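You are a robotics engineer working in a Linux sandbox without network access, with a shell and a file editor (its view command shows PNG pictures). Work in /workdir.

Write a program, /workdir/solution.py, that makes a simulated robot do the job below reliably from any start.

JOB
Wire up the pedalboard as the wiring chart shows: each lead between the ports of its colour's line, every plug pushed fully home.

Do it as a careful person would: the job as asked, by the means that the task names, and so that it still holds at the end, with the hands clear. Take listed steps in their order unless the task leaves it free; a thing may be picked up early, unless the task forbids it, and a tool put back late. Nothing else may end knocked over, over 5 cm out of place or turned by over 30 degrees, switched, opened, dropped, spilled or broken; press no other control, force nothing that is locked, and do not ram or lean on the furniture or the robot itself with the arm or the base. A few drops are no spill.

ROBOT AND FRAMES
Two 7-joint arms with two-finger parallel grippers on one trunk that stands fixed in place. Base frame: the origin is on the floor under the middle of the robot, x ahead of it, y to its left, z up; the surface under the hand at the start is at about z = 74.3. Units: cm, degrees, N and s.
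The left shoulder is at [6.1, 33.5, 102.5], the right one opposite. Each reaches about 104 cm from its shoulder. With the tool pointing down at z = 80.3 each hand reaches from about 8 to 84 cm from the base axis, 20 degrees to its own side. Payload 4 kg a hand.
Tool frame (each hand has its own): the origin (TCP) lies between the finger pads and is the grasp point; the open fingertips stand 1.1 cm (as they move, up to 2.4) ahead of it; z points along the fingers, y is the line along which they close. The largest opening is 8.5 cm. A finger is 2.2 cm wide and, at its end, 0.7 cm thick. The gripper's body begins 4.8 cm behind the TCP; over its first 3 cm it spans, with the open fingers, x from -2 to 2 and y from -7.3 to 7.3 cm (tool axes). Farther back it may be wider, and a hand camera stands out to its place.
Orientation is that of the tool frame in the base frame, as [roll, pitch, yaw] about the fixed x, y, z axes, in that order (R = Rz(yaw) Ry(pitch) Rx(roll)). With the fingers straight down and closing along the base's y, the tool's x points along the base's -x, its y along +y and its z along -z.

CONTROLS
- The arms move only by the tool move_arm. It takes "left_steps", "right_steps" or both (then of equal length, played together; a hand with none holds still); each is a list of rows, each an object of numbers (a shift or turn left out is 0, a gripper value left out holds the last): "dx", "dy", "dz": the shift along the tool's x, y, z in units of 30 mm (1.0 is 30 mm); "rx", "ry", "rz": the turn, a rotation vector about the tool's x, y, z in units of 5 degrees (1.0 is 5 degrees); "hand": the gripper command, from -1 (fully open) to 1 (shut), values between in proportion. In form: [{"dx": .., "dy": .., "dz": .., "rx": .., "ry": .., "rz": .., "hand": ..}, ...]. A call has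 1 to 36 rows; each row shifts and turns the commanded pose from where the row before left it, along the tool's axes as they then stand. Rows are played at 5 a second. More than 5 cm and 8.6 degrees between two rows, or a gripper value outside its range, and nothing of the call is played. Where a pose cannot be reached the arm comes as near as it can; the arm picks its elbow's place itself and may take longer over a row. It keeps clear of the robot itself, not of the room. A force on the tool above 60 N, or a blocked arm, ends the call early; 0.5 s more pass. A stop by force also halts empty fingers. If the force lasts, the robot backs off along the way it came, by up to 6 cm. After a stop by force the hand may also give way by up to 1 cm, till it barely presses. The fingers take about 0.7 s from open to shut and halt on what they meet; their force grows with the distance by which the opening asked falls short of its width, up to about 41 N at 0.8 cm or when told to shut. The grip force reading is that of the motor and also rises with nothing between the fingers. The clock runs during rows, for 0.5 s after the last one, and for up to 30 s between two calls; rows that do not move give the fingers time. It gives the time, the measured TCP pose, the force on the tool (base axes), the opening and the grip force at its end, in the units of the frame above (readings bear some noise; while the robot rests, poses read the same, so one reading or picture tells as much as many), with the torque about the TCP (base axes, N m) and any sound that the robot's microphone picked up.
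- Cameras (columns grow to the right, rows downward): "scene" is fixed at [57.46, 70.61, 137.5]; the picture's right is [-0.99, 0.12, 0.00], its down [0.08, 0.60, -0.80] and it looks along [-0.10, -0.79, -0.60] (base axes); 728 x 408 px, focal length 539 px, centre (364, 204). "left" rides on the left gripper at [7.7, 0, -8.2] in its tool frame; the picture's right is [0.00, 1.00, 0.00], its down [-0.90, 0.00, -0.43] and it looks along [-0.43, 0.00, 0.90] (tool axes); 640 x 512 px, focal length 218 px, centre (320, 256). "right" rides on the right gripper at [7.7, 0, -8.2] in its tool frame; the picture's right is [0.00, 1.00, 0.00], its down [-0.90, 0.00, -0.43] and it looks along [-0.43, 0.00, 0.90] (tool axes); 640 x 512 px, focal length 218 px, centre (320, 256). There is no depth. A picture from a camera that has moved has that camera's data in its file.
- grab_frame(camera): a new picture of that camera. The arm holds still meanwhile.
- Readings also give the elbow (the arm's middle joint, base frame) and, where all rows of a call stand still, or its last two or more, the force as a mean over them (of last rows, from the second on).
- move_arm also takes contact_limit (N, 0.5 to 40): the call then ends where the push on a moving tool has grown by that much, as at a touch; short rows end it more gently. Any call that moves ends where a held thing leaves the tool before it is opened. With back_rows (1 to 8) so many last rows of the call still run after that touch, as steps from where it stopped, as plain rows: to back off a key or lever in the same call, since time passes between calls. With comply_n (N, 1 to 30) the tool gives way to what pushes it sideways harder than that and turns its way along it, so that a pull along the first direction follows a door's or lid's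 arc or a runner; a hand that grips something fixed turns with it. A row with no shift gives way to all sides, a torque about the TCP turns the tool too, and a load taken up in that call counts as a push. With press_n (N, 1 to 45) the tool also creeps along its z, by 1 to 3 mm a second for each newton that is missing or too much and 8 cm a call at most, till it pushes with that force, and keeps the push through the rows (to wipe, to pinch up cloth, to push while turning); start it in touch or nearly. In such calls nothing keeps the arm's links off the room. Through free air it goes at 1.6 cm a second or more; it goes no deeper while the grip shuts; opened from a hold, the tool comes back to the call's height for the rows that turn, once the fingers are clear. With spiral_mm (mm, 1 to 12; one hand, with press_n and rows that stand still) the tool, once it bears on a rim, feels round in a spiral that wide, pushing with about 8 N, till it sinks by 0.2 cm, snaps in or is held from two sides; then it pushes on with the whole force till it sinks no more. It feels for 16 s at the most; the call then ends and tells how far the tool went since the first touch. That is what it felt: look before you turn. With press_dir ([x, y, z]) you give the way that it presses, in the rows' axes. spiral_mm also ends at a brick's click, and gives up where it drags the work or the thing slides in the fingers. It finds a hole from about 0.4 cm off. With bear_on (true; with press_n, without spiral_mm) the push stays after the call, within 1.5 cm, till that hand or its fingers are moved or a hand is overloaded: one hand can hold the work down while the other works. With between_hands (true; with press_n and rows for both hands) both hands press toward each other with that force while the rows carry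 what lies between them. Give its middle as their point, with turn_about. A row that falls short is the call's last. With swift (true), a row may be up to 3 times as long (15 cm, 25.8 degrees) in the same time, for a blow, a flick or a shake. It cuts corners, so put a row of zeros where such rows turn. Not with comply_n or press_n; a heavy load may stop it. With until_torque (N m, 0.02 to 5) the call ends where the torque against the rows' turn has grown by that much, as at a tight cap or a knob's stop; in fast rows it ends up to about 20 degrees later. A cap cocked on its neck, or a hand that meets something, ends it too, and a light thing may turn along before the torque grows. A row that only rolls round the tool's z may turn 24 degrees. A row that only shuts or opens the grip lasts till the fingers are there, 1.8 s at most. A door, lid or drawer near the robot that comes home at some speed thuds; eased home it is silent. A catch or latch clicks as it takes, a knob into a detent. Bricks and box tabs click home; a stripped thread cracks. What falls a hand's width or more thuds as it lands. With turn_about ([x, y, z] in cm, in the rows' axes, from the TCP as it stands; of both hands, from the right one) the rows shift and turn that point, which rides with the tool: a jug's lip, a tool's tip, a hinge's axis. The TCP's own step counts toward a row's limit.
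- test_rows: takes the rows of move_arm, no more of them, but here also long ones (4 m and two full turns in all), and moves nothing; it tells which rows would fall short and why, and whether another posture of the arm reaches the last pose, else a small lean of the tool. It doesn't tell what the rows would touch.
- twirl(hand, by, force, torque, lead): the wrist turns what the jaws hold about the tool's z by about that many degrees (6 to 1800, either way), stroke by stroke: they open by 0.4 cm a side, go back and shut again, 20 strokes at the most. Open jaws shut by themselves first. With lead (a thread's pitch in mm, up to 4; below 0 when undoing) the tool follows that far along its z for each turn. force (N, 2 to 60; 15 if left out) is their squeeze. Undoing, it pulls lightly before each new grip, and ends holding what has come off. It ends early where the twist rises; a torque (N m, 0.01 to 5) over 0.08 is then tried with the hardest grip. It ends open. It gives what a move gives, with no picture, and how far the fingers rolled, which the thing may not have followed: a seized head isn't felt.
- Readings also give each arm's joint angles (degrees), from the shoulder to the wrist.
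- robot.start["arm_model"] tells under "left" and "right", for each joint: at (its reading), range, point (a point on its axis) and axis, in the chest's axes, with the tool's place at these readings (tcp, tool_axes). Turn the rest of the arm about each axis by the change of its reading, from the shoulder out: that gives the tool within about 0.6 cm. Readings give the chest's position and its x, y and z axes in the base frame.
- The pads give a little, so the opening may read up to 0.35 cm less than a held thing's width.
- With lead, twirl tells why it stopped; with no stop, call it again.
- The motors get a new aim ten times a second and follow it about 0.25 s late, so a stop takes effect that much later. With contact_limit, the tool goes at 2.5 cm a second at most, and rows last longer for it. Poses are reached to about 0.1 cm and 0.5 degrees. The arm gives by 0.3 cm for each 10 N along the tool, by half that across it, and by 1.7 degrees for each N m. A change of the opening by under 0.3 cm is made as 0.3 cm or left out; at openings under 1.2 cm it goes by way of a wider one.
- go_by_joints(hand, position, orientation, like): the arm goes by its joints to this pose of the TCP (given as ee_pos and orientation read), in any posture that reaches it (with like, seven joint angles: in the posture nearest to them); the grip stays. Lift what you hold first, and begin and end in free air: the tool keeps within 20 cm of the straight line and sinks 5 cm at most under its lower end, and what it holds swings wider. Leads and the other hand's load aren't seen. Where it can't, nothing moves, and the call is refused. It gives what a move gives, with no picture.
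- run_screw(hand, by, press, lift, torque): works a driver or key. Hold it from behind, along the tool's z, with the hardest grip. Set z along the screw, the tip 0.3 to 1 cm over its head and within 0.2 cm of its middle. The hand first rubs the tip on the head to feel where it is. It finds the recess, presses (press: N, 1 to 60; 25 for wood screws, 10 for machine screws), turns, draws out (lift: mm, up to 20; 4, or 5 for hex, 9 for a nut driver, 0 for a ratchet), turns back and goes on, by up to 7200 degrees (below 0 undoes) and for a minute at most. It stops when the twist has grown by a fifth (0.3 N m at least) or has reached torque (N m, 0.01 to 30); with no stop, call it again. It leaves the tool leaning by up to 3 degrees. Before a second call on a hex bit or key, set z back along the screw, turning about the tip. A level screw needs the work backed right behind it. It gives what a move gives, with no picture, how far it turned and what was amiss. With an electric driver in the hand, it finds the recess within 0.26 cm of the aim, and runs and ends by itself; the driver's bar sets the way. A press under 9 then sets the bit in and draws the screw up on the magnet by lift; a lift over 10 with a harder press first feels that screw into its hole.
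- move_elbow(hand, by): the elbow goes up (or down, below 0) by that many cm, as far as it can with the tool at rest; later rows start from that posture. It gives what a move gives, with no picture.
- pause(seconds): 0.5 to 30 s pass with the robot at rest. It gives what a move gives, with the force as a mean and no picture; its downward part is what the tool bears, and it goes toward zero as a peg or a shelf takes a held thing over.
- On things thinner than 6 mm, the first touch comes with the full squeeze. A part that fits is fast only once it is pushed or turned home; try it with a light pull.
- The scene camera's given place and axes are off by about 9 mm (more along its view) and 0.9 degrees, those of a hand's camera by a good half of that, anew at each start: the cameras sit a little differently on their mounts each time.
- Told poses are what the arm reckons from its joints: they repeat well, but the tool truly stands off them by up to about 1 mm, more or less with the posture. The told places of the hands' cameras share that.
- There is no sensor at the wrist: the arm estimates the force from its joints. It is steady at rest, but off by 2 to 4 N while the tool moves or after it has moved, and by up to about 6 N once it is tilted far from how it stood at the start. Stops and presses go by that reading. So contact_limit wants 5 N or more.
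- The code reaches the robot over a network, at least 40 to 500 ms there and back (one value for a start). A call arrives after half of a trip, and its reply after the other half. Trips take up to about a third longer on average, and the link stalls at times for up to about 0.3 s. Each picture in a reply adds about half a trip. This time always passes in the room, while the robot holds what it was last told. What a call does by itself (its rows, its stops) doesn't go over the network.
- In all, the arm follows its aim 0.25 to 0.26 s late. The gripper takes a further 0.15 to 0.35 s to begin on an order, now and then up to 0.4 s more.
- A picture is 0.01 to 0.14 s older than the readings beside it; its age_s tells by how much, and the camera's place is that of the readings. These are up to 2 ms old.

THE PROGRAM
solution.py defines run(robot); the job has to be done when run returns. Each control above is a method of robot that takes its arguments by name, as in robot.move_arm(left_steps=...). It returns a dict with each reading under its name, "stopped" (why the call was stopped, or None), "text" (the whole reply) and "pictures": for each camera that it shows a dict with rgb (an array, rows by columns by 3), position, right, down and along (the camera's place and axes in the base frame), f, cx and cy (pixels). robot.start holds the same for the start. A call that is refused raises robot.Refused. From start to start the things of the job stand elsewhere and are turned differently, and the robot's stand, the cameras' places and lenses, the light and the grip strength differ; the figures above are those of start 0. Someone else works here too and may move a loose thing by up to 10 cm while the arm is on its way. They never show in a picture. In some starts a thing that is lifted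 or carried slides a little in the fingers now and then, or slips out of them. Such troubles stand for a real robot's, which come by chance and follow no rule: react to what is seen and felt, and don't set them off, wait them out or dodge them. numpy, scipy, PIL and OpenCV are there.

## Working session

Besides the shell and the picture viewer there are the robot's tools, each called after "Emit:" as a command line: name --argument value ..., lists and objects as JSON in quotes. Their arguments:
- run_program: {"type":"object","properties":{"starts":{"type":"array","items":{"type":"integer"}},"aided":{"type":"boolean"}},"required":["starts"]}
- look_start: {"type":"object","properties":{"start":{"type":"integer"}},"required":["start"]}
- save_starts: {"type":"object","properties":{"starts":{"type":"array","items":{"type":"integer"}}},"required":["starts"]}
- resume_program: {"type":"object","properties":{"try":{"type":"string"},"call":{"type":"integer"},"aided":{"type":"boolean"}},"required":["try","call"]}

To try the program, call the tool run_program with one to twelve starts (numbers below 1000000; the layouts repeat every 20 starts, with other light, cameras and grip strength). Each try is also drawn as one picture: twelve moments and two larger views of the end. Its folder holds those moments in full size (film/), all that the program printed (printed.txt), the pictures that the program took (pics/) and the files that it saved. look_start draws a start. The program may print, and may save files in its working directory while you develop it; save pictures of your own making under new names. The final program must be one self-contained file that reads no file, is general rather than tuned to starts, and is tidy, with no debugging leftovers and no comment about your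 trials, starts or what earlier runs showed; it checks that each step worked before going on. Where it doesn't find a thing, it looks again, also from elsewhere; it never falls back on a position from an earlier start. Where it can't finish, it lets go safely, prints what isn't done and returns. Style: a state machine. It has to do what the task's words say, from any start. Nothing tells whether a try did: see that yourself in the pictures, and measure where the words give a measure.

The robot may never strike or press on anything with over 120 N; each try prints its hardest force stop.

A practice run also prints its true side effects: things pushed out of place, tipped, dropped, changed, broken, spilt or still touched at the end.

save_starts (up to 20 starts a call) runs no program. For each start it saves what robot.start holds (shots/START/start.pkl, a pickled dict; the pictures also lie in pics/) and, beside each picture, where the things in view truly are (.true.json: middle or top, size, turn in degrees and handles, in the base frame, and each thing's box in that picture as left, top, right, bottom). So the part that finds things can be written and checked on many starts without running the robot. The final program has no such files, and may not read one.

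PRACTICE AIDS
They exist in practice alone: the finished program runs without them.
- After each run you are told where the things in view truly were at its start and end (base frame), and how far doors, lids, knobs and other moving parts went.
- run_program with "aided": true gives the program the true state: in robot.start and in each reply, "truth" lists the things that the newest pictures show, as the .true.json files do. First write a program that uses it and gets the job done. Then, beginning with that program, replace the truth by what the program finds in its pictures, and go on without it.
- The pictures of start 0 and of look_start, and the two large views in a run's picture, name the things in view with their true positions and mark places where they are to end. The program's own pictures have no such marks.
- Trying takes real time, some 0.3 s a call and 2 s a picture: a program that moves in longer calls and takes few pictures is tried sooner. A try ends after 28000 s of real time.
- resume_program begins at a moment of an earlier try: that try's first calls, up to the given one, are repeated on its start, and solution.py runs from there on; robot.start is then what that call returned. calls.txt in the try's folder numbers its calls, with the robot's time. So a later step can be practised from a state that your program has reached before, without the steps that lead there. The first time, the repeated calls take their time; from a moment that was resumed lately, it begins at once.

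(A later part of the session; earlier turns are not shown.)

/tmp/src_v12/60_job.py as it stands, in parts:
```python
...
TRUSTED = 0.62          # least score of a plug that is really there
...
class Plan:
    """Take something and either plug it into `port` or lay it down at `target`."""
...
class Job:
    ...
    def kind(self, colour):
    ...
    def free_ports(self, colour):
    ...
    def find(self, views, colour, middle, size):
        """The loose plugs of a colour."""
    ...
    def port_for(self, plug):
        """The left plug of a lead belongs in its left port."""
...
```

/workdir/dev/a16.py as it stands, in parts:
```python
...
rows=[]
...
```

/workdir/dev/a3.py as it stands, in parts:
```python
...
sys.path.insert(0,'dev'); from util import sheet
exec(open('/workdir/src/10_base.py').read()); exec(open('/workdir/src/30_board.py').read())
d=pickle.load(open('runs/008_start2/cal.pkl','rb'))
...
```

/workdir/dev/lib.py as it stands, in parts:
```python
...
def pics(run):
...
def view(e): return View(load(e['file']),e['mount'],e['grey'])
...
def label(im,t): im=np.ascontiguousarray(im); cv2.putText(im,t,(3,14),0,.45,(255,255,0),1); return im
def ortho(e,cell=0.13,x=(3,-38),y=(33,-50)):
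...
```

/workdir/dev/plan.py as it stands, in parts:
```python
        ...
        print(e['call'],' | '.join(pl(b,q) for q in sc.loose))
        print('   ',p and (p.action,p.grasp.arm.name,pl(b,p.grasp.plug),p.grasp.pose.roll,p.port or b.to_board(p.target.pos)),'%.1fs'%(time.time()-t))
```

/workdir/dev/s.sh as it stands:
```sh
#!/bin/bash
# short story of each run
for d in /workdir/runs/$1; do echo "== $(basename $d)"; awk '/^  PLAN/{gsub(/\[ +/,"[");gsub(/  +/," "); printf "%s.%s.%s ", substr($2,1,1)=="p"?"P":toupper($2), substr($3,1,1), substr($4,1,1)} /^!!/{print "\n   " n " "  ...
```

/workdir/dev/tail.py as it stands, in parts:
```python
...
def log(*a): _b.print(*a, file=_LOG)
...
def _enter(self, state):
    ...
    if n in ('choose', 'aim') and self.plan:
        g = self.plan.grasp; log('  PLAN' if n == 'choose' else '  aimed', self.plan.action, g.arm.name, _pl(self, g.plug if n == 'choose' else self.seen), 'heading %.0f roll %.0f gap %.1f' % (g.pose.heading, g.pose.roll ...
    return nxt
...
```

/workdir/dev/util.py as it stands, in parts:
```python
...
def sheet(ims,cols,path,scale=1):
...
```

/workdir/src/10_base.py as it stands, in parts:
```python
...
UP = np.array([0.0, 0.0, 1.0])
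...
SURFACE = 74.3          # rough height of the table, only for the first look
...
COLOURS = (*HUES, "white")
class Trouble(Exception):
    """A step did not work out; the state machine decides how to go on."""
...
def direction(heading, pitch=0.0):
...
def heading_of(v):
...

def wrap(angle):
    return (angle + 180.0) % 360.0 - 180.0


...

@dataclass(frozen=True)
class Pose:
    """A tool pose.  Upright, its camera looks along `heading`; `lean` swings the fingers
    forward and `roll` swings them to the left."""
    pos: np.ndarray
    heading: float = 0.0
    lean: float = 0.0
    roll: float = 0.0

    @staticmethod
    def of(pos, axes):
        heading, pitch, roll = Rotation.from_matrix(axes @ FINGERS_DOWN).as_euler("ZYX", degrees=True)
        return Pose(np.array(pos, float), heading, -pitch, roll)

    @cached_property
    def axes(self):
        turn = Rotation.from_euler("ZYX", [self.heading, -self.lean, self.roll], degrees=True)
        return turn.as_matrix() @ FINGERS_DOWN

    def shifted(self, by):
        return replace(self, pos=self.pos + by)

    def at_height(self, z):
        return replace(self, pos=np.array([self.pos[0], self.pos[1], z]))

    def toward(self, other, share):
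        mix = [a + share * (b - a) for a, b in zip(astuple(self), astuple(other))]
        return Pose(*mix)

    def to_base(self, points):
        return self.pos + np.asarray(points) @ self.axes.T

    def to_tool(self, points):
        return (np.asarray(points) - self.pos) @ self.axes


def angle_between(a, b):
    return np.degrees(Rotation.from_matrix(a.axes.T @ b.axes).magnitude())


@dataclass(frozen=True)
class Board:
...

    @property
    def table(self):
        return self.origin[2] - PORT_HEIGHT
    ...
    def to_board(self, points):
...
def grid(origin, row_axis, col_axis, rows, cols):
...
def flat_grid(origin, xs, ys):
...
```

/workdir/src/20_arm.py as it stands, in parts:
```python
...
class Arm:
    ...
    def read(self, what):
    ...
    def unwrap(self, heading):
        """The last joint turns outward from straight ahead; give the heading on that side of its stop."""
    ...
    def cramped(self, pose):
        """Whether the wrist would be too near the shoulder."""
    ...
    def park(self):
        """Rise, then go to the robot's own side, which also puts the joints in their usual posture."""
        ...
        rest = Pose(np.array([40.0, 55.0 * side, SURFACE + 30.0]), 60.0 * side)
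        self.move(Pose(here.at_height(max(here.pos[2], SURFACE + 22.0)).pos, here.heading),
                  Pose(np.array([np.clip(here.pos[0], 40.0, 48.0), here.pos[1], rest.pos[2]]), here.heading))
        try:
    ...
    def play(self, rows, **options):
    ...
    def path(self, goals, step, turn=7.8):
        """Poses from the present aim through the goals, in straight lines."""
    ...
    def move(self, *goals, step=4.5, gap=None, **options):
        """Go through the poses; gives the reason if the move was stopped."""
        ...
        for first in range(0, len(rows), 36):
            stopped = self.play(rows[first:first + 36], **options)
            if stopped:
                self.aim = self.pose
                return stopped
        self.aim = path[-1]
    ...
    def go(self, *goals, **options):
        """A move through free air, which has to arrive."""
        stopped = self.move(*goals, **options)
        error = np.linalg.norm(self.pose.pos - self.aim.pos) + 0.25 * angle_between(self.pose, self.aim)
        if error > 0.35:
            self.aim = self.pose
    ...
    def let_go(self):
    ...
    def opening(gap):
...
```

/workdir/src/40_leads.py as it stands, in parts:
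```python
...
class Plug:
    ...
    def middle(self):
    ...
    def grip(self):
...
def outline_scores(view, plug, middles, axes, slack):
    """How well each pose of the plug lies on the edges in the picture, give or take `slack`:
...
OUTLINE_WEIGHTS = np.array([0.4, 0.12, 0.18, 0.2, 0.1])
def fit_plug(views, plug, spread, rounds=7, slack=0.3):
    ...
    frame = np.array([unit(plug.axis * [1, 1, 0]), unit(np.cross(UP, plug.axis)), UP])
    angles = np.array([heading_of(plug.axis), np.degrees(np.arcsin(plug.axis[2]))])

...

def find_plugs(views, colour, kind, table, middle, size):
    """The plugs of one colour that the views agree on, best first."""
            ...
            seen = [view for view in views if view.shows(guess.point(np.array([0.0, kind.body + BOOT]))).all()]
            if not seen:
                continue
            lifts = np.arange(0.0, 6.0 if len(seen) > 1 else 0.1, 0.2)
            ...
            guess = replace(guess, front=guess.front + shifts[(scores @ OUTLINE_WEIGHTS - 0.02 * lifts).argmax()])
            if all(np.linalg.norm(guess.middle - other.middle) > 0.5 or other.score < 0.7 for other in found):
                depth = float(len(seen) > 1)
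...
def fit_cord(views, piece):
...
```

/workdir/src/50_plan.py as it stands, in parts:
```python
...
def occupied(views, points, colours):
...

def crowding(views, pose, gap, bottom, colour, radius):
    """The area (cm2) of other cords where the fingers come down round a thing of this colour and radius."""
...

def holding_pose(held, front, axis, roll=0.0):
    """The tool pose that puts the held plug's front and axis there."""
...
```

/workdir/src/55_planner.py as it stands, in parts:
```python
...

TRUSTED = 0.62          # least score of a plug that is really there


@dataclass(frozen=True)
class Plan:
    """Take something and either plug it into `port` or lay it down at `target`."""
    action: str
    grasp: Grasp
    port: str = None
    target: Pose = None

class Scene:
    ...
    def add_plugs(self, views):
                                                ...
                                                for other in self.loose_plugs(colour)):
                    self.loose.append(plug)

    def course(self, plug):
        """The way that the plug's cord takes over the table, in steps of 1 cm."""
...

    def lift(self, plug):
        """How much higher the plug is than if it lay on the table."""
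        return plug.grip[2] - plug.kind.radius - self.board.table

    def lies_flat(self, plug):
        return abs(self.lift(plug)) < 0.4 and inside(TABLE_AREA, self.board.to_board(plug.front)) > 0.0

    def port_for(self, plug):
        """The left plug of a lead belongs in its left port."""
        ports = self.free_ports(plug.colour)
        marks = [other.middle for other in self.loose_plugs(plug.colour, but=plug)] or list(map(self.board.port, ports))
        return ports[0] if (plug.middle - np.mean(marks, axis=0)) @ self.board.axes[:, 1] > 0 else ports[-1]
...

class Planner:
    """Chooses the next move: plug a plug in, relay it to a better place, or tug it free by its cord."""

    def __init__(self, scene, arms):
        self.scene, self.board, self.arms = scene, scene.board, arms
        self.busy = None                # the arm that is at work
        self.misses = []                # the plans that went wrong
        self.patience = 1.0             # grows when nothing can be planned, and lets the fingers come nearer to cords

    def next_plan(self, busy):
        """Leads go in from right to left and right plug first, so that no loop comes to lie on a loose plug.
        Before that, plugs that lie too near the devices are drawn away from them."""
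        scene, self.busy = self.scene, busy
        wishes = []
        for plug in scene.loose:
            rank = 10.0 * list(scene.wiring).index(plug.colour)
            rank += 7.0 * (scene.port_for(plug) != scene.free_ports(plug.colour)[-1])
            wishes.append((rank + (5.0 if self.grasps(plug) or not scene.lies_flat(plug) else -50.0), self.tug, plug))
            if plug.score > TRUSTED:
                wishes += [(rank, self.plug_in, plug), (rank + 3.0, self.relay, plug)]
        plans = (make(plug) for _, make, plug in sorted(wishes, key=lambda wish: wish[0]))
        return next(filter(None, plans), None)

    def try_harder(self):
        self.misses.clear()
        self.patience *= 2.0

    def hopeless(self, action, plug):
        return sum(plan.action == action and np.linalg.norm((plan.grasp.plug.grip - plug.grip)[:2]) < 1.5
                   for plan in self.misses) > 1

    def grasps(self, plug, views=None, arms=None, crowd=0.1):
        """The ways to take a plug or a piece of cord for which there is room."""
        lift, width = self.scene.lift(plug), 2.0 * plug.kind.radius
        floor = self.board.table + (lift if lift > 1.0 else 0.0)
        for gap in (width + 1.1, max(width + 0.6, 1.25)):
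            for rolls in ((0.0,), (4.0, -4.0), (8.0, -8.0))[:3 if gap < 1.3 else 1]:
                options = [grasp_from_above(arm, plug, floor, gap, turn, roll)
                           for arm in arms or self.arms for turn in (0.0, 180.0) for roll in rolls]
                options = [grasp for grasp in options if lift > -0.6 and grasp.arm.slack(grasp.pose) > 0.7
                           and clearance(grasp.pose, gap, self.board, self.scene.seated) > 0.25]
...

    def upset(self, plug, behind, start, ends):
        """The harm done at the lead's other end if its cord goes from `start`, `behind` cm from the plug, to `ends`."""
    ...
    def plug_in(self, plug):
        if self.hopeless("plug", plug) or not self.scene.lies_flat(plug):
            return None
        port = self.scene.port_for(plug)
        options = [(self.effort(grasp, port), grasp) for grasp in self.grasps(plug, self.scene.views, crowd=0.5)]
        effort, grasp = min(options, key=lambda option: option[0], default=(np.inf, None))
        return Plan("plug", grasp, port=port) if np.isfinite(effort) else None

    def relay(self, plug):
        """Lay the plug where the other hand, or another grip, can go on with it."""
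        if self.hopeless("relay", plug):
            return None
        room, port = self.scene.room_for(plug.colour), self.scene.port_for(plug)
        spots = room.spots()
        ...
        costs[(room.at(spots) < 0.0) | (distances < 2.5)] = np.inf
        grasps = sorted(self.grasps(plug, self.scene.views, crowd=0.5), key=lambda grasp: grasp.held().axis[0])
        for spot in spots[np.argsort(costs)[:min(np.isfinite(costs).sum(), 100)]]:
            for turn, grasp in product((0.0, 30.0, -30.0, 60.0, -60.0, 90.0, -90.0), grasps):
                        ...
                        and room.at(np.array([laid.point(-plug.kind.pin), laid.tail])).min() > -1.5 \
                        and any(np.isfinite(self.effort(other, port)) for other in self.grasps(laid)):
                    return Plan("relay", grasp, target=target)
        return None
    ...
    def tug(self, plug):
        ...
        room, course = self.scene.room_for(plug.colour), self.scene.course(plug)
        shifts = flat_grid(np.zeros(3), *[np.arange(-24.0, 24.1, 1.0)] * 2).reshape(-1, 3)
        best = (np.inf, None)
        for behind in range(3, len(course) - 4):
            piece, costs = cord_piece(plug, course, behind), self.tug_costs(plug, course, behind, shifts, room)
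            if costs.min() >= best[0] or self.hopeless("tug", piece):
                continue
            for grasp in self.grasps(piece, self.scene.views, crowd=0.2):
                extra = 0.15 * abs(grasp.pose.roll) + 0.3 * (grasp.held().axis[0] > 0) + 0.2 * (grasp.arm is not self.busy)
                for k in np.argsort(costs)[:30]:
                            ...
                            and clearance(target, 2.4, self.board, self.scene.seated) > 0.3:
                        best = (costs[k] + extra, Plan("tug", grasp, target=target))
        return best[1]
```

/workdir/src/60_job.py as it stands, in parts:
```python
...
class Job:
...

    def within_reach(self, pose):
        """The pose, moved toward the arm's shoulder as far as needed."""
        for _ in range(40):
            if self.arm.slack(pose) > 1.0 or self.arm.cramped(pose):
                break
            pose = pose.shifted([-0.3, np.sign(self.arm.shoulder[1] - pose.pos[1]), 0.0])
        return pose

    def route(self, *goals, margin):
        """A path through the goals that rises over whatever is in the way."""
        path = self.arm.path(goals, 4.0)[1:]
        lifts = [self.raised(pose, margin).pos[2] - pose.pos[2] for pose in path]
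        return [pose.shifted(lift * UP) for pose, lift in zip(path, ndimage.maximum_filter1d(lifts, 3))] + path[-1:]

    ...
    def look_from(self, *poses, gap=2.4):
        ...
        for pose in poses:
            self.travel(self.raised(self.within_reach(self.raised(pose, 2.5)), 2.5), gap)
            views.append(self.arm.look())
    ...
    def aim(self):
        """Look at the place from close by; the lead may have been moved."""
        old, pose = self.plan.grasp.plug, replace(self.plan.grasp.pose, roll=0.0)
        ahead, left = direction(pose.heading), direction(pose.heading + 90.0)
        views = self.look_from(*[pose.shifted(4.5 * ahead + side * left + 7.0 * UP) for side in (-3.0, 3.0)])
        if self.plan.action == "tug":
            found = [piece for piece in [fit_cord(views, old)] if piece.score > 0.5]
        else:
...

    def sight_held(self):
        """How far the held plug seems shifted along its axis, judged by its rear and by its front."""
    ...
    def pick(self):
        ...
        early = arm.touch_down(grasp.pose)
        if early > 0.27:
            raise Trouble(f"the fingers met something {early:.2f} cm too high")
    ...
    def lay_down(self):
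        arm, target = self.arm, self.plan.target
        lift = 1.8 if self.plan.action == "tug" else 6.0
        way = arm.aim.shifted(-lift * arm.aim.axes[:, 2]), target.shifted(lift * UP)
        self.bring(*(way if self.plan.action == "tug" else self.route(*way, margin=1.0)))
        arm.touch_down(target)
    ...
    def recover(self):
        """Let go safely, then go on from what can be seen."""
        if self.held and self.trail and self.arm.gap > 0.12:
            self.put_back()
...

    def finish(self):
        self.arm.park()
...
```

```bash
cd /workdir && rm -rf /tmp/src_v14 && cp -r src /tmp/src_v14 && python - <<'E'
import re
def sub(f,a,b,n=1):
    s=open(f).read(); assert a in s,(f,a); open(f,'w').write(s.replace(a,b,n))
# ---- arm
f='src/20_arm.py'
sub(f,'''    @property
    def twisted(self):''','''    def within_reach(self, pose):
        """The pose, moved toward the shoulder as far as needed."""
        for _ in range(40):
            if self.slack(pose) > 1.0 or self.cramped(pose):
                break
            pose = pose.shifted([-0.3, np.sign(self.shoulder[1] - pose.pos[1]), 0.0])
        return pose

    @property
    def twisted(self):''')
sub(f,'''        self.move(Pose(here.at_height(max(here.pos[2], SURFACE + 22.0)).pos, here.heading),
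''','''        self.move(self.within_reach(Pose(here.at_height(max(here.pos[2], SURFACE + 22.0)).pos, here.heading)),
''')
sub(f,'''            stopped = self.play(rows[first:first + 36], **options)
            if stopped:''','''            stopped = self.play(rows[first:first + 36], **options)
            if not stopped and first + 36 < len(rows) and self.pose.distance(path[first + 36]) > 1.5:
                stopped = "it fell short"
            if stopped:''')
sub(f,'''        error = np.linalg.norm(self.pose.pos - self.aim.pos) + 0.25 * angle_between(self.pose, self.aim)
''','''        error = self.pose.distance(self.aim)
''')
f='src/10_base.py'
sub(f,'''        return (np.asarray(points) - self.pos) @ self.axes


def angle_between(a, b):
    return np.degrees(Rotation.from_matrix(a.axes.T @ b.axes).magnitude())
''','''        return (np.asarray(points) - self.pos) @ self.axes

    def distance(self, other):
        """Four degrees count like one centimetre."""
        angle = np.degrees(Rotation.from_matrix(self.axes.T @ other.axes).magnitude())
        return np.linalg.norm(self.pos - other.pos) + angle / 4.0
''')
sub(f,'''def wrap(angle):''','''def pitch_of(v):
    return float(np.degrees(np.arcsin(v[2])))


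def wrap(angle):''')
# ---- leads
f='src/40_leads.py'
sub(f,"np.degrees(np.arcsin(plug.axis[2]))","pitch_of(plug.axis)")
sub(f,'''def find_plugs(views''','''def raise_guess(views, guess, eye):
    """Move a guess toward the eye that made it, and tilt it, till the views agree on it."""
    lifts, pitches = [part.ravel() for part in np.meshgrid(np.arange(0.0, 6.0, 0.2), np.arange(-24.0, 25.0, 12.0))]
    middles = guess.middle + np.outer(lifts / (eye[2] - guess.middle[2]), eye - guess.middle)
    axes = direction(heading_of(guess.axis) + 0.0 * pitches, pitches).T
    scores = np.mean([outline_scores(view, guess, middles, axes, 0.3) for view in views], axis=0) @ OUTLINE_WEIGHTS
    k = np.argmax(scores - 0.01 * lifts - 0.001 * np.abs(pitches))
    return replace(guess, front=middles[k] + axes[k] * guess.kind.body / 2.0, axis=axes[k])


def find_plugs(views''')
s=open(f).read()
a=s.index("            if not seen:\n"); b=s.index("            if all(np.linalg.norm(guess.middle - other.middle) > 0.5")
s=s[:a]+'''            if len(seen) > 1:
                guess = raise_guess(seen, guess, first.eye)
            if seen and '''+s[b+len("            if "):]
open(f,'w').write(s)
# ---- plan
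f='src/50_plan.py'
s=open(f).read()
a=s.index("def crowding("); b=s.index("def holding_pose(")
s=s[:a]+'''@dataclass(frozen=True)
class Grasp:
    """A way to take a plug or a piece of cord: the hand, its pose at the bottom, its opening."""
    arm: Arm
    plug: Plug
    pose: Pose
    gap: float

    def held(self, pose=None):
        """The plug in the tool frame, once the fingers have shut at the pose."""
        pose = pose or self.pose
        forward = -np.sign(self.plug.axis @ pose.axes[:, 0])
        return replace(self.plug, front=pose.to_tool(self.plug.front) * [1.0, 0.0, 1.0],
                       axis=np.array([-forward, 0.0, 0.0]))

    def crowding(self, views, table):
        """The area (cm2) of other cords where the fingers come down."""
        plug, heading, cell = self.plug, self.pose.heading, 0.1
        sideways = np.arange(-self.gap / 2.0 - 0.8, self.gap / 2.0 + 0.81, cell)
        bottom = np.array([*plug.grip[:2], max(plug.grip[2] - plug.kind.radius - 0.7, table)])
        floor = grid(bottom, direction(heading), direction(heading + 90.0), np.arange(-1.2, 1.21, cell), sideways)
        taken = np.zeros(floor.shape[:2], bool)
        for height in (0.25, 0.7, 1.3, 2.0, 3.0, 4.0):
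            taken |= occupied(views, floor + height * UP, [other for other in COLOURS if other != plug.colour])
            if height < 1.0:
                taken |= occupied(views, floor + height * UP, [plug.colour]) & (abs(sideways) > plug.kind.radius + 0.6)
        return taken.sum() * cell ** 2


def grasp_from_above(arm, plug, gap, turn, roll):
    """`turn` is 0 with the camera over the cord and 180 with it over the pin.
    The fingers go as deep as the table under the plug lets them."""
    pose = Pose(plug.grip, arm.unwrap(heading_of(plug.axis) + turn), pitch_of(plug.axis) * (-1 if turn else 1), roll)
    past = (plug.kind.radius - (gap / 2.0 + 0.7) * abs(np.sin(np.radians(roll)))) / np.cos(np.radians(roll))
    return Grasp(arm, plug, pose.shifted((past - FINGERTIP) * pose.axes[:, 2]), gap)


'''+s[b:]
open(f,'w').write(s)
# ---- planner
f='src/55_planner.py'
s=open(f).read()
s=s.replace('''TRUSTED = 0.62          # least score of a plug that is really there
''','''TRUSTED = 0.62          # least score of a plug that is really there
MOST_ROLL = {"plug": 0.0, "relay": 24.0, "tug": 8.0}    # of the hand, to keep clear of the devices when it takes hold
''')
s=s.replace('''    grasp: Grasp
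    port: str = None
    target: Pose = None''','''    grasp: Grasp
    port: str           # where the plug belongs
    target: Pose = None''').replace('''"""Take something and either plug it into `port` or lay it down at `target`."""''','''"""Take a plug or its cord, and either plug it in or lay it down at `target`."""''')
s=s.replace('''                    self.loose.append(plug)

    def course''','''                    self.loose.append(self.settled(plug, views) if self.lift(plug) < 1.0 else plug)

    def course''')
a=s.index("    def lift("); b=s.index("    def port_for(")
s=s[:a]+'''    def lift(self, plug):
        """How much higher the plug is than if it lay on the table."""
        return plug.middle[2] - plug.kind.radius - self.board.table

    def settled(self, plug, views):
        """The plug, moved along the line of sight till it lies flat on the table."""
        ray = np.mean([view.eye for view in views], axis=0) - plug.middle
        axis = direction(heading_of(plug.axis))
        return replace(plug, front=plug.middle - ray * self.lift(plug) / ray[2] + axis * plug.kind.body / 2.0, axis=axis)

'''+s[b:]
a=s.index("class Planner:"); b=s.index("    def upset(")
s=s[:a]+'''class Planner:
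    """Chooses the next move: plug a plug in, relay it to a better place, or tug it free by its cord."""

    def __init__(self, scene, arms):
        self.scene, self.board, self.arms = scene, scene.board, arms
        self.busy = None                # the arm that is at work
        self.tried = Counter()          # how often each action has been chosen for each port
        self.misses = []                # the plans that went wrong
        self.patience = 1.0             # grows when nothing can be planned, and allows bolder moves

    def next_plan(self, busy):
        """Leads go in from right to left and right plug first, so that no loop comes to lie on a loose plug.
        Before that, plugs that lie too near the devices are drawn away from them."""
        scene, self.busy = self.scene, busy
        wishes = []
        for plug in scene.loose:
            port, x = scene.port_for(plug), self.board.to_board(plug.grip)[0]
            rank = 10.0 * list(scene.wiring).index(plug.colour) + 7.0 * (port != scene.free_ports(plug.colour)[-1])
            early = -50.0 - x if x > -7.0 and (x > -4.0 or not self.grasps("plug", plug)) else rank
            for order, action, make in ((rank, "plug", self.plug_in), (early + 3.0, "relay", self.relay),
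                                        (early + 5.0, "tug", self.tug)):
                if action == "tug" or plug.score > TRUSTED:
                    wishes.append((order + 1.5 * self.tried[action, port], make, plug))
        plans = (make(plug) for _, make, plug in sorted(wishes, key=lambda wish: wish[0]))
        plan = next(filter(None, plans), None)
        if plan:
            self.tried[plan.action, plan.port] += 1
        return plan

    def try_harder(self):
        self.misses.clear()
        self.patience *= 2.0

    def misses_near(self, action, plug):
        return [plan.grasp.arm for plan in self.misses
                if plan.action == action and np.linalg.norm((plan.grasp.plug.grip - plug.grip)[:2]) < 1.5]

    def grasps(self, action, plug, views=None, arm=None):
        """The ways to take a plug or a piece of cord for which there is room.  With `arm`, the views are
        this arm's close ones, and smaller margins will do."""
        width, missed = 2.0 * plug.kind.radius, self.misses_near(action, plug)
        slack, space, crowd = (0.3, 0.15, 0.1) if arm else (1.5, 0.35, 0.2 if action == "tug" else 0.5)
        if len(missed) > 1 or inside(TABLE_AREA, self.board.to_board(plug.grip)) < 0.0:
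            return []
        narrow = max(width + 0.6, 1.25)
        for gap, roll in [(width + 1.1, 0.0), *product([narrow], np.arange(0.0, MOST_ROLL[action] + 1.0, 4.0))]:
            options = [grasp_from_above(hand, plug, gap, turn, side_roll)
                       for hand, turn, side_roll in product([arm] if arm else self.arms, (0.0, 180.0), {roll, -roll})]
            options = [grasp for grasp in options if grasp.arm.slack(grasp.pose) > slack and -45.0 < grasp.pose.lean < 25.0
                       and clearance(grasp.pose, gap, self.board, self.scene.seated) > space]
            if options and (not views or options[0].crowding(views, self.board.table) < crowd * self.patience):
                return [grasp for grasp in options if grasp.arm not in missed] or options
        return []

    def awkwardness(self, grasp):
        return (0.15 * max(6.0 - grasp.arm.slack(grasp.pose), 0.0) + 0.3 * (grasp.held().axis[0] > 0)
                + 0.3 * (grasp.arm is not self.busy))

    def effort(self, grasp, port):
        """How hard it is to bring the plug to its port in this grasp; infinite if it cannot be done."""
        held = grasp.held()
        roll = plugging_roll(grasp.arm, held, self.board, port, self.scene.seated)
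        end = holding_pose(held, self.board.port(port), self.board.axes[:, 0])
        swing = abs(grasp.arm.unwrap(end.heading) - grasp.pose.heading)
        if roll is None or swing > 215.0:
            return np.inf
        return self.awkwardness(grasp) + abs(roll) / 10.0 + swing / 90.0 + 1.2 * (held.axis[0] > 0)

'''+s[b:]
s=s.replace('''        if self.hopeless("plug", plug) or not self.scene.lies_flat(plug):
            return None
''','').replace('self.grasps(plug, self.scene.views, crowd=0.5)]','self.grasps("plug", plug, self.scene.views)]').replace('Plan("plug", grasp, port=port)','Plan("plug", grasp, port)')
s=s.replace('''        if self.hopeless("relay", plug):
            return None
''','''        grasps = sorted(self.grasps("relay", plug, self.scene.views), key=self.awkwardness)
''').replace('''        grasps = sorted(self.grasps(plug, self.scene.views, crowd=0.5), key=lambda grasp: grasp.held().axis[0])
''','').replace('for other in self.grasps(laid))','for other in self.grasps("plug", laid))').replace('Plan("relay", grasp, target=target)','Plan("relay", grasp, port, target)')
s=s.replace('''        shifts = flat_grid(np.zeros(3), *[np.arange(-24.0, 24.1, 1.0)] * 2).reshape(-1, 3)
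''','''        shifts = flat_grid(np.zeros(3), *[np.arange(-16.0, 16.1, 1.0)] * 2).reshape(-1, 3)
        shifts = shifts[np.linalg.norm(shifts, axis=1) < 8.1 * self.patience]
''').replace(' or self.hopeless("tug", piece):',':').replace('self.grasps(piece, self.scene.views, crowd=0.2)','self.grasps("tug", piece, self.scene.views)')
s=s.replace('extra = 0.15 * abs(grasp.pose.roll) + 0.3 * (grasp.held().axis[0] > 0) + 0.2 * (grasp.arm is not self.busy)','extra = 0.15 * abs(grasp.pose.roll) + self.awkwardness(grasp)').replace('Plan("tug", grasp, target=target)','Plan("tug", grasp, self.scene.port_for(plug), target)')
open(f,'w').write(s)
# ---- job
f='src/60_job.py'
s=open(f).read()
a=s.index("    def within_reach("); b=s.index("    def route(")
s=s[:a]+s[b:]
s=s.replace('self.within_reach(','self.arm.within_reach(').replace('arm.go(self.arm.within_reach(self.board_pose(x, y * side','arm.go(arm.within_reach(self.board_pose(x, y * side')
s=s.replace('''        path = self.arm.path(goals, 4.0)[1:]
        lifts = [self.raised(pose, margin).pos[2] - pose.pos[2] for pose in path]
        return [pose.shifted(lift * UP) for pose, lift in zip(path, ndimage.maximum_filter1d(lifts, 3))] + path[-1:]''','''        path = [self.arm.within_reach(pose) for pose in self.arm.path(goals, 4.0)[1:]]
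        lifts = ndimage.maximum_filter1d([self.raised(pose, margin).pos[2] - pose.pos[2] for pose in path], 3)
        return [self.arm.within_reach(pose.shifted(lift * UP)) for pose, lift in zip(path, lifts)] + [goals[-1]]''')
s=s.replace('''        old, pose = self.plan.grasp.plug, replace(self.plan.grasp.pose, roll=0.0)
''','''        plan, old = self.plan, self.plan.grasp.plug
        pose = Pose(old.grip + (FINGERTIP - old.kind.radius) * UP, plan.grasp.pose.heading)
''')
a=s.index('        if self.plan.action == "tug":\n            found'); b=s.index("    def sight_held(")
s=s[:a]+'''        if plan.action == "tug":
            found = [piece for piece in [fit_cord(views, old)] if piece.score > 0.5]
        else:
            found = self.scene.find(views, old.colour, old.middle, (5.0, 5.0))
        if not found:
            raise Trouble(f"the {old.colour} lead is not where it was")
        plug = self.seen = min(found, key=lambda plug: np.linalg.norm(plug.middle - old.middle))
        if self.scene.lift(plug) < 0.3 and abs(pitch_of(plug.axis)) < 10.0:
            plug = self.scene.settled(plug, views)
        for grasp in self.planner.grasps(plan.action, plug, views, self.arm):
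            if abs(grasp.pose.heading - pose.heading) < 60.0 \\
                    and (plan.action != "plug" or np.isfinite(self.planner.effort(grasp, plan.port))):
                self.plan = replace(plan, grasp=grasp)
                return self.pick
        raise Trouble(f"the {old.colour} lead cannot be taken as it lies")

'''+s[b:]
s=s.replace('''        if early > 0.27:''','''        if early > (0.5 if self.plan.action == "relay" else 0.27):''')
s=s.replace('''        lift = 1.8 if self.plan.action == "tug" else 6.0
        way = arm.aim.shifted(-lift * arm.aim.axes[:, 2]), target.shifted(lift * UP)
        self.bring(*(way if self.plan.action == "tug" else self.route(*way, margin=1.0)))''','''        lift = 6.0 if self.plan.action == "relay" and self.scene.seated else 1.8
        self.bring(arm.aim.shifted(-lift * arm.aim.axes[:, 2]))
        self.bring(*self.route(target.shifted(lift * UP), margin=0.3))''')
a=s.index('        if self.held and self.trail and self.arm.gap > 0.12:'); b=s.index("    def finish(")
s=s[:a]+'''        carried = self.held is not None
        if carried and self.trail and self.arm.gap > 0.12:
            self.put_back()
        if self.plan:
            self.planner.misses.append(self.plan)
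        self.held = self.plan = None
        self.arm.let_go()
        self.arm.park()
        if self.setbacks >= MOST_SETBACKS:
            return self.finish
        if not self.scene:
            return self.find_board
        return self.inspect if carried else self.survey

'''+s[b:]
open(f,'w').write(s)
E
sed -i 's/self.plan.port or (self.board.to_board(self.plan.target.pos), round(self.plan.target.heading))/self.plan.port, self.plan.target and (self.board.to_board(self.plan.target.pos), round(self.plan.target.heading))/' dev/tail.py
sed -i 's/p.port or b.to_board(p.target.pos)/p.port,p.target and b.to_board(p.target.pos)/' dev/plan.py
dev/mk.sh; python dev/plan.py 014_start2 34 344 404;  python dev/plan.py 014_start0 | head -4; python dev/plan.py 014_start13 | head -2; python dev/a16.py '014*'
```

```text
34 g[-13.3 -19.5  -3.8] h-92 s0.87 | g[-11.2  19.   -3.8] h86 s0.84 | y[-25.6  17.1  -3.8] h85 s0.97 | y[-28.8 -21.3  -3.8] h-94 s0.93 | w[ -3.8 -21.7  -4. ] h-92 s0.99 | w[-2.8 22.9 -4. ] h88 s0.92 | r[-16.3  15.7  -4. ] h91 s0.89 | r[-14.8 -28.8  -4. ] h-87 s0.86
    ('relay', 'right', 'w[ -3.8 -21.7  -4. ] h-92 s0.99', np.float64(20.0), 'ECHO DC', array([ -9.5 , -24.  ,  -2.11])) 0.3s
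344 w[-20.5 -14.3  -4. ] h-40 s0.99 | w[-12.2 -16.3  -4. ] h-94 s0.99 | r[-14.9 -28.9  -4. ] h-81 s0.93 | r[-16.3  15.6  -4. ] h91 s0.91
    ('plug', 'left', 'w[-12.2 -16.3  -4. ] h-94 s0.99', 0.0, 'ECHO DC', None) 0.2s
404 w[-22.  -15.5  -4. ] h-89 s1.00 | w[ -9.3 -25.9  -4. ] h-88 s0.94 | r[-16.3  15.7  -4. ] h91 s0.90 | r[-14.9 -28.8  -4. ] h-80 s0.86
    ('relay', 'right', 'w[ -9.3 -25.9  -4. ] h-88 s0.94', 0.0, 'ECHO DC', array([-11.  , -22.5 ,  -2.11])) 0.5s
34 g[-14.3  20.4  -3.8] h91 s0.87 | g[-13.3 -18.1  -3.8] h-88 s0.84 | y[-27.9  15.2  -3.8] h97 s0.96 | y[-22.6 -23.1  -3.8] h-82 s0.90 | w[-4.4 14.1 -4. ] h91 s0.98 | w[ -3.3 -30.7  -4. ] h-87 s0.94 | r[-11.4  12.9  -4. ] h92 s0.85 | r[ -9.7 -31.5  -4. ] h-86 s0.79
    ('relay', 'right', 'w[ -3.3 -30.7  -4. ] h-87 s0.94', np.float64(20.0), 'ECHO DC', array([-14.  , -27.  ,  -2.11])) 0.2s
52 g[-13.3 -18.1  -3.8] h-88 s0.83 | g[-14.3  20.4  -3.8] h91 s0.80 | y[-27.9  15.1  -3.8] h97 s0.95 | y[-22.6 -23.1  -3.8] h-82 s0.88 | w[-9.6 -8.6 -4. ] h-63 s1.00 | w[-5.1 20.8 -4. ] h-4 s1.00 | r[-11.4  12.9  -4. ] h91 s0.85 | r[ -9.7 -31.5  -4. ] h-86 s0.79
    ('plug', 'right', 'g[-13.3 -18.1  -3.8] h-88 s0.83', 0.0, 'AMP INPUT', None) 0.0s
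34 g[-13.6  11.1  -3.8] h91 s0.87 | g[-12.1 -27.3  -3.8] h-87 s0.82 | y[-21.5  11.8  -3.8] h89 s0.93 | y[-21.6 -26.7  -3.8] h-90 s0.88 | w[-8.4 17.8 -4. ] h96 s0.97 | r[-19.2  21.   -4. ] h91 s0.89 | r[-18.1 -23.5  -4. ] h-88 s0.87 | w[ -3.1 -28.9  -4.3] h-82 s0.00
    ('tug', 'right', 'w[ -4.8 -13.9  -4.3] h-77 s0.00', np.float64(4.0), 'ECHO DC', array([-10.96,  -8.93,  -2.02])) 0.3s
014_start2 349 l w[-12.2 -16.1  -3.4] h-96 s0.00 lift 0.54 pitch -19 [ 0.02 -0.08 -0.01  0.96 -0.21]
014_start2 369 l w[-11.  -22.6  -3.3] h-90 s0.00 lift 0.65 pitch -28 [ 0.77 -0.02 -0.65 -7.61 27.76]
014_start2 390 r w[ -9.5 -23.7  -3.2] h-90 s0.00 lift 0.76 pitch -30 [-0.05 -0.04  0.1   1.13  0.73]
014_start2 408 r w[ -9.5 -25.6  -3.3] h-90 s0.00 lift 0.65 pitch -25 [-0.04 -0.01  0.1   1.19  0.37]
014_start2 426 r w[-11.  -24.2  -3.4] h-90 s0.00 lift 0.55 pitch -25 [ 0.07 -0.01  0.    1.53  3.02]
014_start2 446 l w[-10.9 -27.   -3.5] h-90 s0.00 lift 0.45 pitch -22 [ 0.04 -0.09  0.03 -0.09  2.5 ]
014_start2 514 r w[-11.  -24.   -3.3] h-90 s0.00 lift 0.65 pitch -24 [-0.03 -0.08 -0.   -0.76  1.04]
0 15 [-0.03 -0.03  0.03  0.31  0.7 ] [0.05 0.04 0.07 1.01 1.29]
1 24 [ 0.03  0.01 -0.04  0.06  2.07] [0.17 0.06 0.14 1.8  5.92]
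```

Emit:
run_program --starts '[2,7,16]' --aided true

```text
start 2: the program ran to its end; ended at 1803 s after 901 calls; force stops 0; side effects: none; picture: runs/015_start2/film.png
truly, at the start (base frame, cm): yellow patch lead middle [42.4, 11.9, 74.3]; yellow plug middle [44.3, 32.2, 74.6], turned 3.0 degrees; yellow plug middle [40.9, -8.5, 74.6], turned 16.0 degrees; green patch lead middle [57.5, 13.7, 74.3]; green plug middle [58.6, 34.0, 74.6], turned 8.0 degrees; green plug middle [56.5, -6.7, 74.6], turned 4.0 degrees; red power lead middle [54.1, 7.4, 74.3]; red plug middle [53.5, 29.8, 74.6], turned 74.0 degrees; red plug middle [55.0, -15.0, 74.6], turned 13.0 degrees; white power lead middle [66.3, 14.6, 74.3]; white plug middle [66.9, 36.9, 74.6], turned 12.0 degrees; white plug middle [65.9, -7.8, 74.6], turned 6.0 degrees
truly, at the end (base frame, cm): yellow patch lead middle [57.8, 14.8, 76.5]; yellow plug middle [69.1, 17.0, 78.5], turned 134.0 degrees; yellow plug middle [69.1, 11.0, 78.5], turned 78.0 degrees; green patch lead middle [57.6, -0.4, 76.7]; green plug middle [69.1, 3.0, 78.5], turned -122.0 degrees; green plug middle [69.1, -4.8, 78.5], turned -90.0 degrees; red power lead middle [59.1, 26.0, 76.1]; red plug middle [68.6, 35.7, 78.5], turned -90.0 degrees; red plug middle [68.6, 21.0, 78.5], turned 91.0 degrees; white power lead middle [58.3, 19.8, 76.7]; white plug middle [68.6, 31.3, 78.5], turned 168.0 degrees; white plug middle [68.6, 7.0, 78.5], turned 98.0 degrees; cleaner bottle middle [48.5, -68.4, 79.4], turned -90.0 degrees; polish bottle middle [57.0, -68.4, 79.4], turned -90.0 degrees; blue duster middle [63.3, -48.1, 76.4], its own corners [[67.3, -46.2, 74.4], [60.9, -38.4, 74.4], [69.6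, -47.8, 76.7], [59.5, -59.9, 74.4]], 22% lying open; fret oil bottle middle [65.5, -68.4, 79.4], turned -90.0 degrees
seated 8 moves 40 setbacks 10 t 1802.9

start 7: the program ran to its end; ended at 681 s after 318 calls; force stops 0; side effects: none; picture: runs/015_start7/film.png
truly, at the start (base frame, cm): yellow patch lead middle [41.3, -6.6, 74.3]; yellow plug middle [39.4, 13.7, 74.6], turned 13.0 degrees; yellow plug middle [43.5, -26.9, 74.6], turned 26.0 degrees; green patch lead middle [51.8, -12.7, 74.3]; green plug middle [48.5, 7.4, 74.6], turned 20.0 degrees; green plug middle [53.0, -33.1, 74.6], turned 7.0 degrees; red power lead middle [60.1, -14.4, 74.3]; red plug middle [58.3, 7.9, 74.6], turned -175.0 degrees; red plug middle [62.3, -36.6, 74.6], turned 7.0 degrees; white power lead middle [54.6, -4.0, 74.3]; white plug middle [49.9, 17.7, 74.6], turned 32.0 degrees; white plug middle [54.2, -25.6, 74.6], turned 7.0 degrees
truly, at the end (base frame, cm): yellow patch lead middle [52.7, -5.2, 76.7]; yellow plug middle [64.1, -3.0, 78.5], turned 91.0 degrees; yellow plug middle [64.1, -9.0, 78.5], turned 89.0 degrees; green patch lead middle [52.6, -20.4, 76.6]; green plug middle [64.1, -17.0, 78.5], turned 91.0 degrees; green plug middle [64.1, -24.8, 78.5], turned 86.0 degrees; red power lead middle [52.5, 7.0, 76.6]; red plug middle [63.6, 15.7, 78.5], turned 89.0 degrees; red plug middle [63.6, 1.0, 78.5], turned 24.0 degrees; white power lead middle [53.8, -1.8, 76.1]; white plug middle [63.6, 11.3, 78.5], turned 91.0 degrees; white plug middle [63.6, -13.0, 78.5], turned -89.0 degrees; blue duster middle [58.4, -68.1, 76.4], its own corners [[62.3, -66.2, 74.4], [55.9, -58.4, 74.4], [64.6, -67.8, 76.7], [54.6, -79.9, 74.4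]], 22% lying open; polish bottle middle [52.0, -88.4, 79.4], turned -90.0 degrees
seated 8 moves 13 setbacks 0 t 680.4

start 16: the program ran to its end; ended at 707 s after 326 calls; force stops 0; side effects: none; picture: runs/015_start16/film.png
truly, at the start (base frame, cm): yellow patch lead middle [38.5, 5.5, 74.3]; yellow plug middle [38.3, 25.9, 74.6], turned 9.0 degrees; yellow plug middle [39.0, -14.9, 74.6], turned 22.0 degrees; green patch lead middle [51.7, 10.7, 74.5]; green plug middle [56.0, 30.6, 74.6], turned -11.0 degrees; green plug middle [47.7, -9.3, 74.6], turned 170.0 degrees; red power lead middle [42.9, 3.0, 74.3]; red plug middle [43.0, 25.4, 74.6], turned 73.0 degrees; red plug middle [43.0, -19.3, 74.6], turned 11.0 degrees; white power lead middle [53.4, 2.1, 74.3]; white plug middle [50.3, 24.3, 74.6], turned 50.0 degrees; white plug middle [56.8, -20.0, 74.6], turned 17.0 degrees; wiring chart middle [87.5, 1.2, 91.1], turned -72.0 degrees
truly, at the end (base frame, cm): yellow patch lead middle [47.7, 9.8, 76.6]; yellow plug middle [59.1, 12.0, 78.5], turned 120.0 degrees; yellow plug middle [59.1, 6.0, 78.5], turned -56.0 degrees; green patch lead middle [47.7, -6.4, 77.4]; green plug middle [59.1, -2.0, 78.5], turned -61.0 degrees; green plug middle [59.1, -9.8, 78.5], turned 93.0 degrees; red power lead middle [47.8, 21.8, 76.4]; red plug middle [58.6, 30.7, 78.5], turned 92.0 degrees; red plug middle [58.6, 16.0, 78.5], turned 90.0 degrees; white power lead middle [48.4, 14.4, 76.1]; white plug middle [58.6, 26.3, 78.5], turned -97.0 degrees; white plug middle [58.6, 2.0, 78.5], turned -77.0 degrees; blue duster middle [53.4, -53.1, 76.4], its own corners [[57.3, -51.2, 74.4], [50.9, -43.4, 74.4], [59.6, -52.8,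 76.7], [49.6, -64.9, 74.4]], 22% lying open; cleaner bottle middle [38.5, -73.4, 79.4], turned -90.0 degrees; polish bottle middle [47.0, -73.4, 79.4], turned -90.0 degrees; fret oil bottle middle [55.5, -73.4, 79.4], turned -90.0 degrees
seated 8 moves 13 setbacks 0 t 707.0
```

```bash
cd /workdir && dev/s.sh '015*'; cat > dev/sv.py <<'E'
exec(open('/workdir/dev/lib.py').read())
# sv.py RUN [from] [to]: one ortho picture per survey, with the plan that followed
import re
P=pics(sys.argv[1]); d=sorted(glob.glob('/workdir/runs/'+sys.argv[1]))[-1]; lo,hi=[int(a) for a in (sys.argv[2:]+['0','9999'][len(sys.argv)-2:])[:2]]
L=open(d+'/log.txt').read().split('\n'); plan={}; last=0
for l in L:
    if l.startswith('    pic'): last=int(l.split()[1])
    if l.startswith('  PLAN'): w=l.split(); plan[last]=w[1]+' '+w[2][0]+' '+w[3][0]
ims=[]
for i,e in enumerate(P[:-1]):
    if e['tag']=='survey' and P[i-1]['tag']!='survey' and lo<=e['call']<=hi:
        f=min(P[i:i+2],key=lambda e:e['board'].to_board(e['pose'].pos)[0])
        k=min([c for c in plan if c>=e['call']],default=None)
        ims.append(label(ortho(f,0.22,y=(33,-42)),'%d %s'%(e['call'],plan.get(k,''))))
sheet(ims,4 if len(ims)<25 else 5,'/tmp/m0.png')
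E
python dev/sv.py 015_start2
```

```text
== 015_start16
RELAY.l.g TUG.l.w RELAY.r.w TUG.r.g TUG.r.g P.r.g P.l.g P.r.y P.l.y P.r.w P.l.w P.r.r P.l.r 
     SEATS {'-0.04, '-0.08, '-0.04, '-0.04, '-0.05, '-0.06, '0.03, '-0.0}
== 015_start2
RELAY.r.w TUG.l.w TUG.l.g P.r.g TUG.l.g TUG.l.g TUG.l.g P.l.g spiral(194) P.l.y P.l.y RELAY.r.w P.l.w 
   277 !! pick: the white plug lies askew in the fingers
TUG.l.w P.l.w 
   321 !! pick: the white plug lies askew in the fingers
RELAY.l.w P.l.w 
   365 !! pick: the white plug lies askew in the fingers
TUG.l.w P.l.w 
   409 !! pick: the white plug lies askew in the fingers
P.l.w P.l.w 
   455 !! pick: the white plug lies askew in the fingers
RELAY.l.w P.l.w 
   501 !! pick: the white plug lies askew in the fingers
TUG.l.w P.l.w 
   545 !! pick: the white plug lies askew in the fingers
RELAY.l.w TUG.l.w P.l.w 
   610 !! pick: the white plug lies askew in the fingers
RELAY.l.w TUG.l.w RELAY.l.w P.l.w 
   692 !! pick: the white plug lies askew in the fingers
TUG.l.w RELAY.r.r P.l.r P.l.r P.l.w 
   802 !! pick: the white plug lies askew in the fingers
RELAY.l.w TUG.l.w RELAY.l.w P.l.w 
     SEATS {'-0.1, '-0.1, '-0.08, '-0.1, '-0.06, '-0.1, '-0.06, '-0.06}
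== 015_start7
TUG.r.r RELAY.r.r TUG.r.g TUG.r.g P.r.g P.r.g P.r.y P.l.y TUG.r.w P.r.w P.l.w P.r.r P.l.r 
     SEATS {'-0.11, '-0.12, '-0.08, '-0.08, '-0.1, '-0.1, '-0.02, '-0.0}
```

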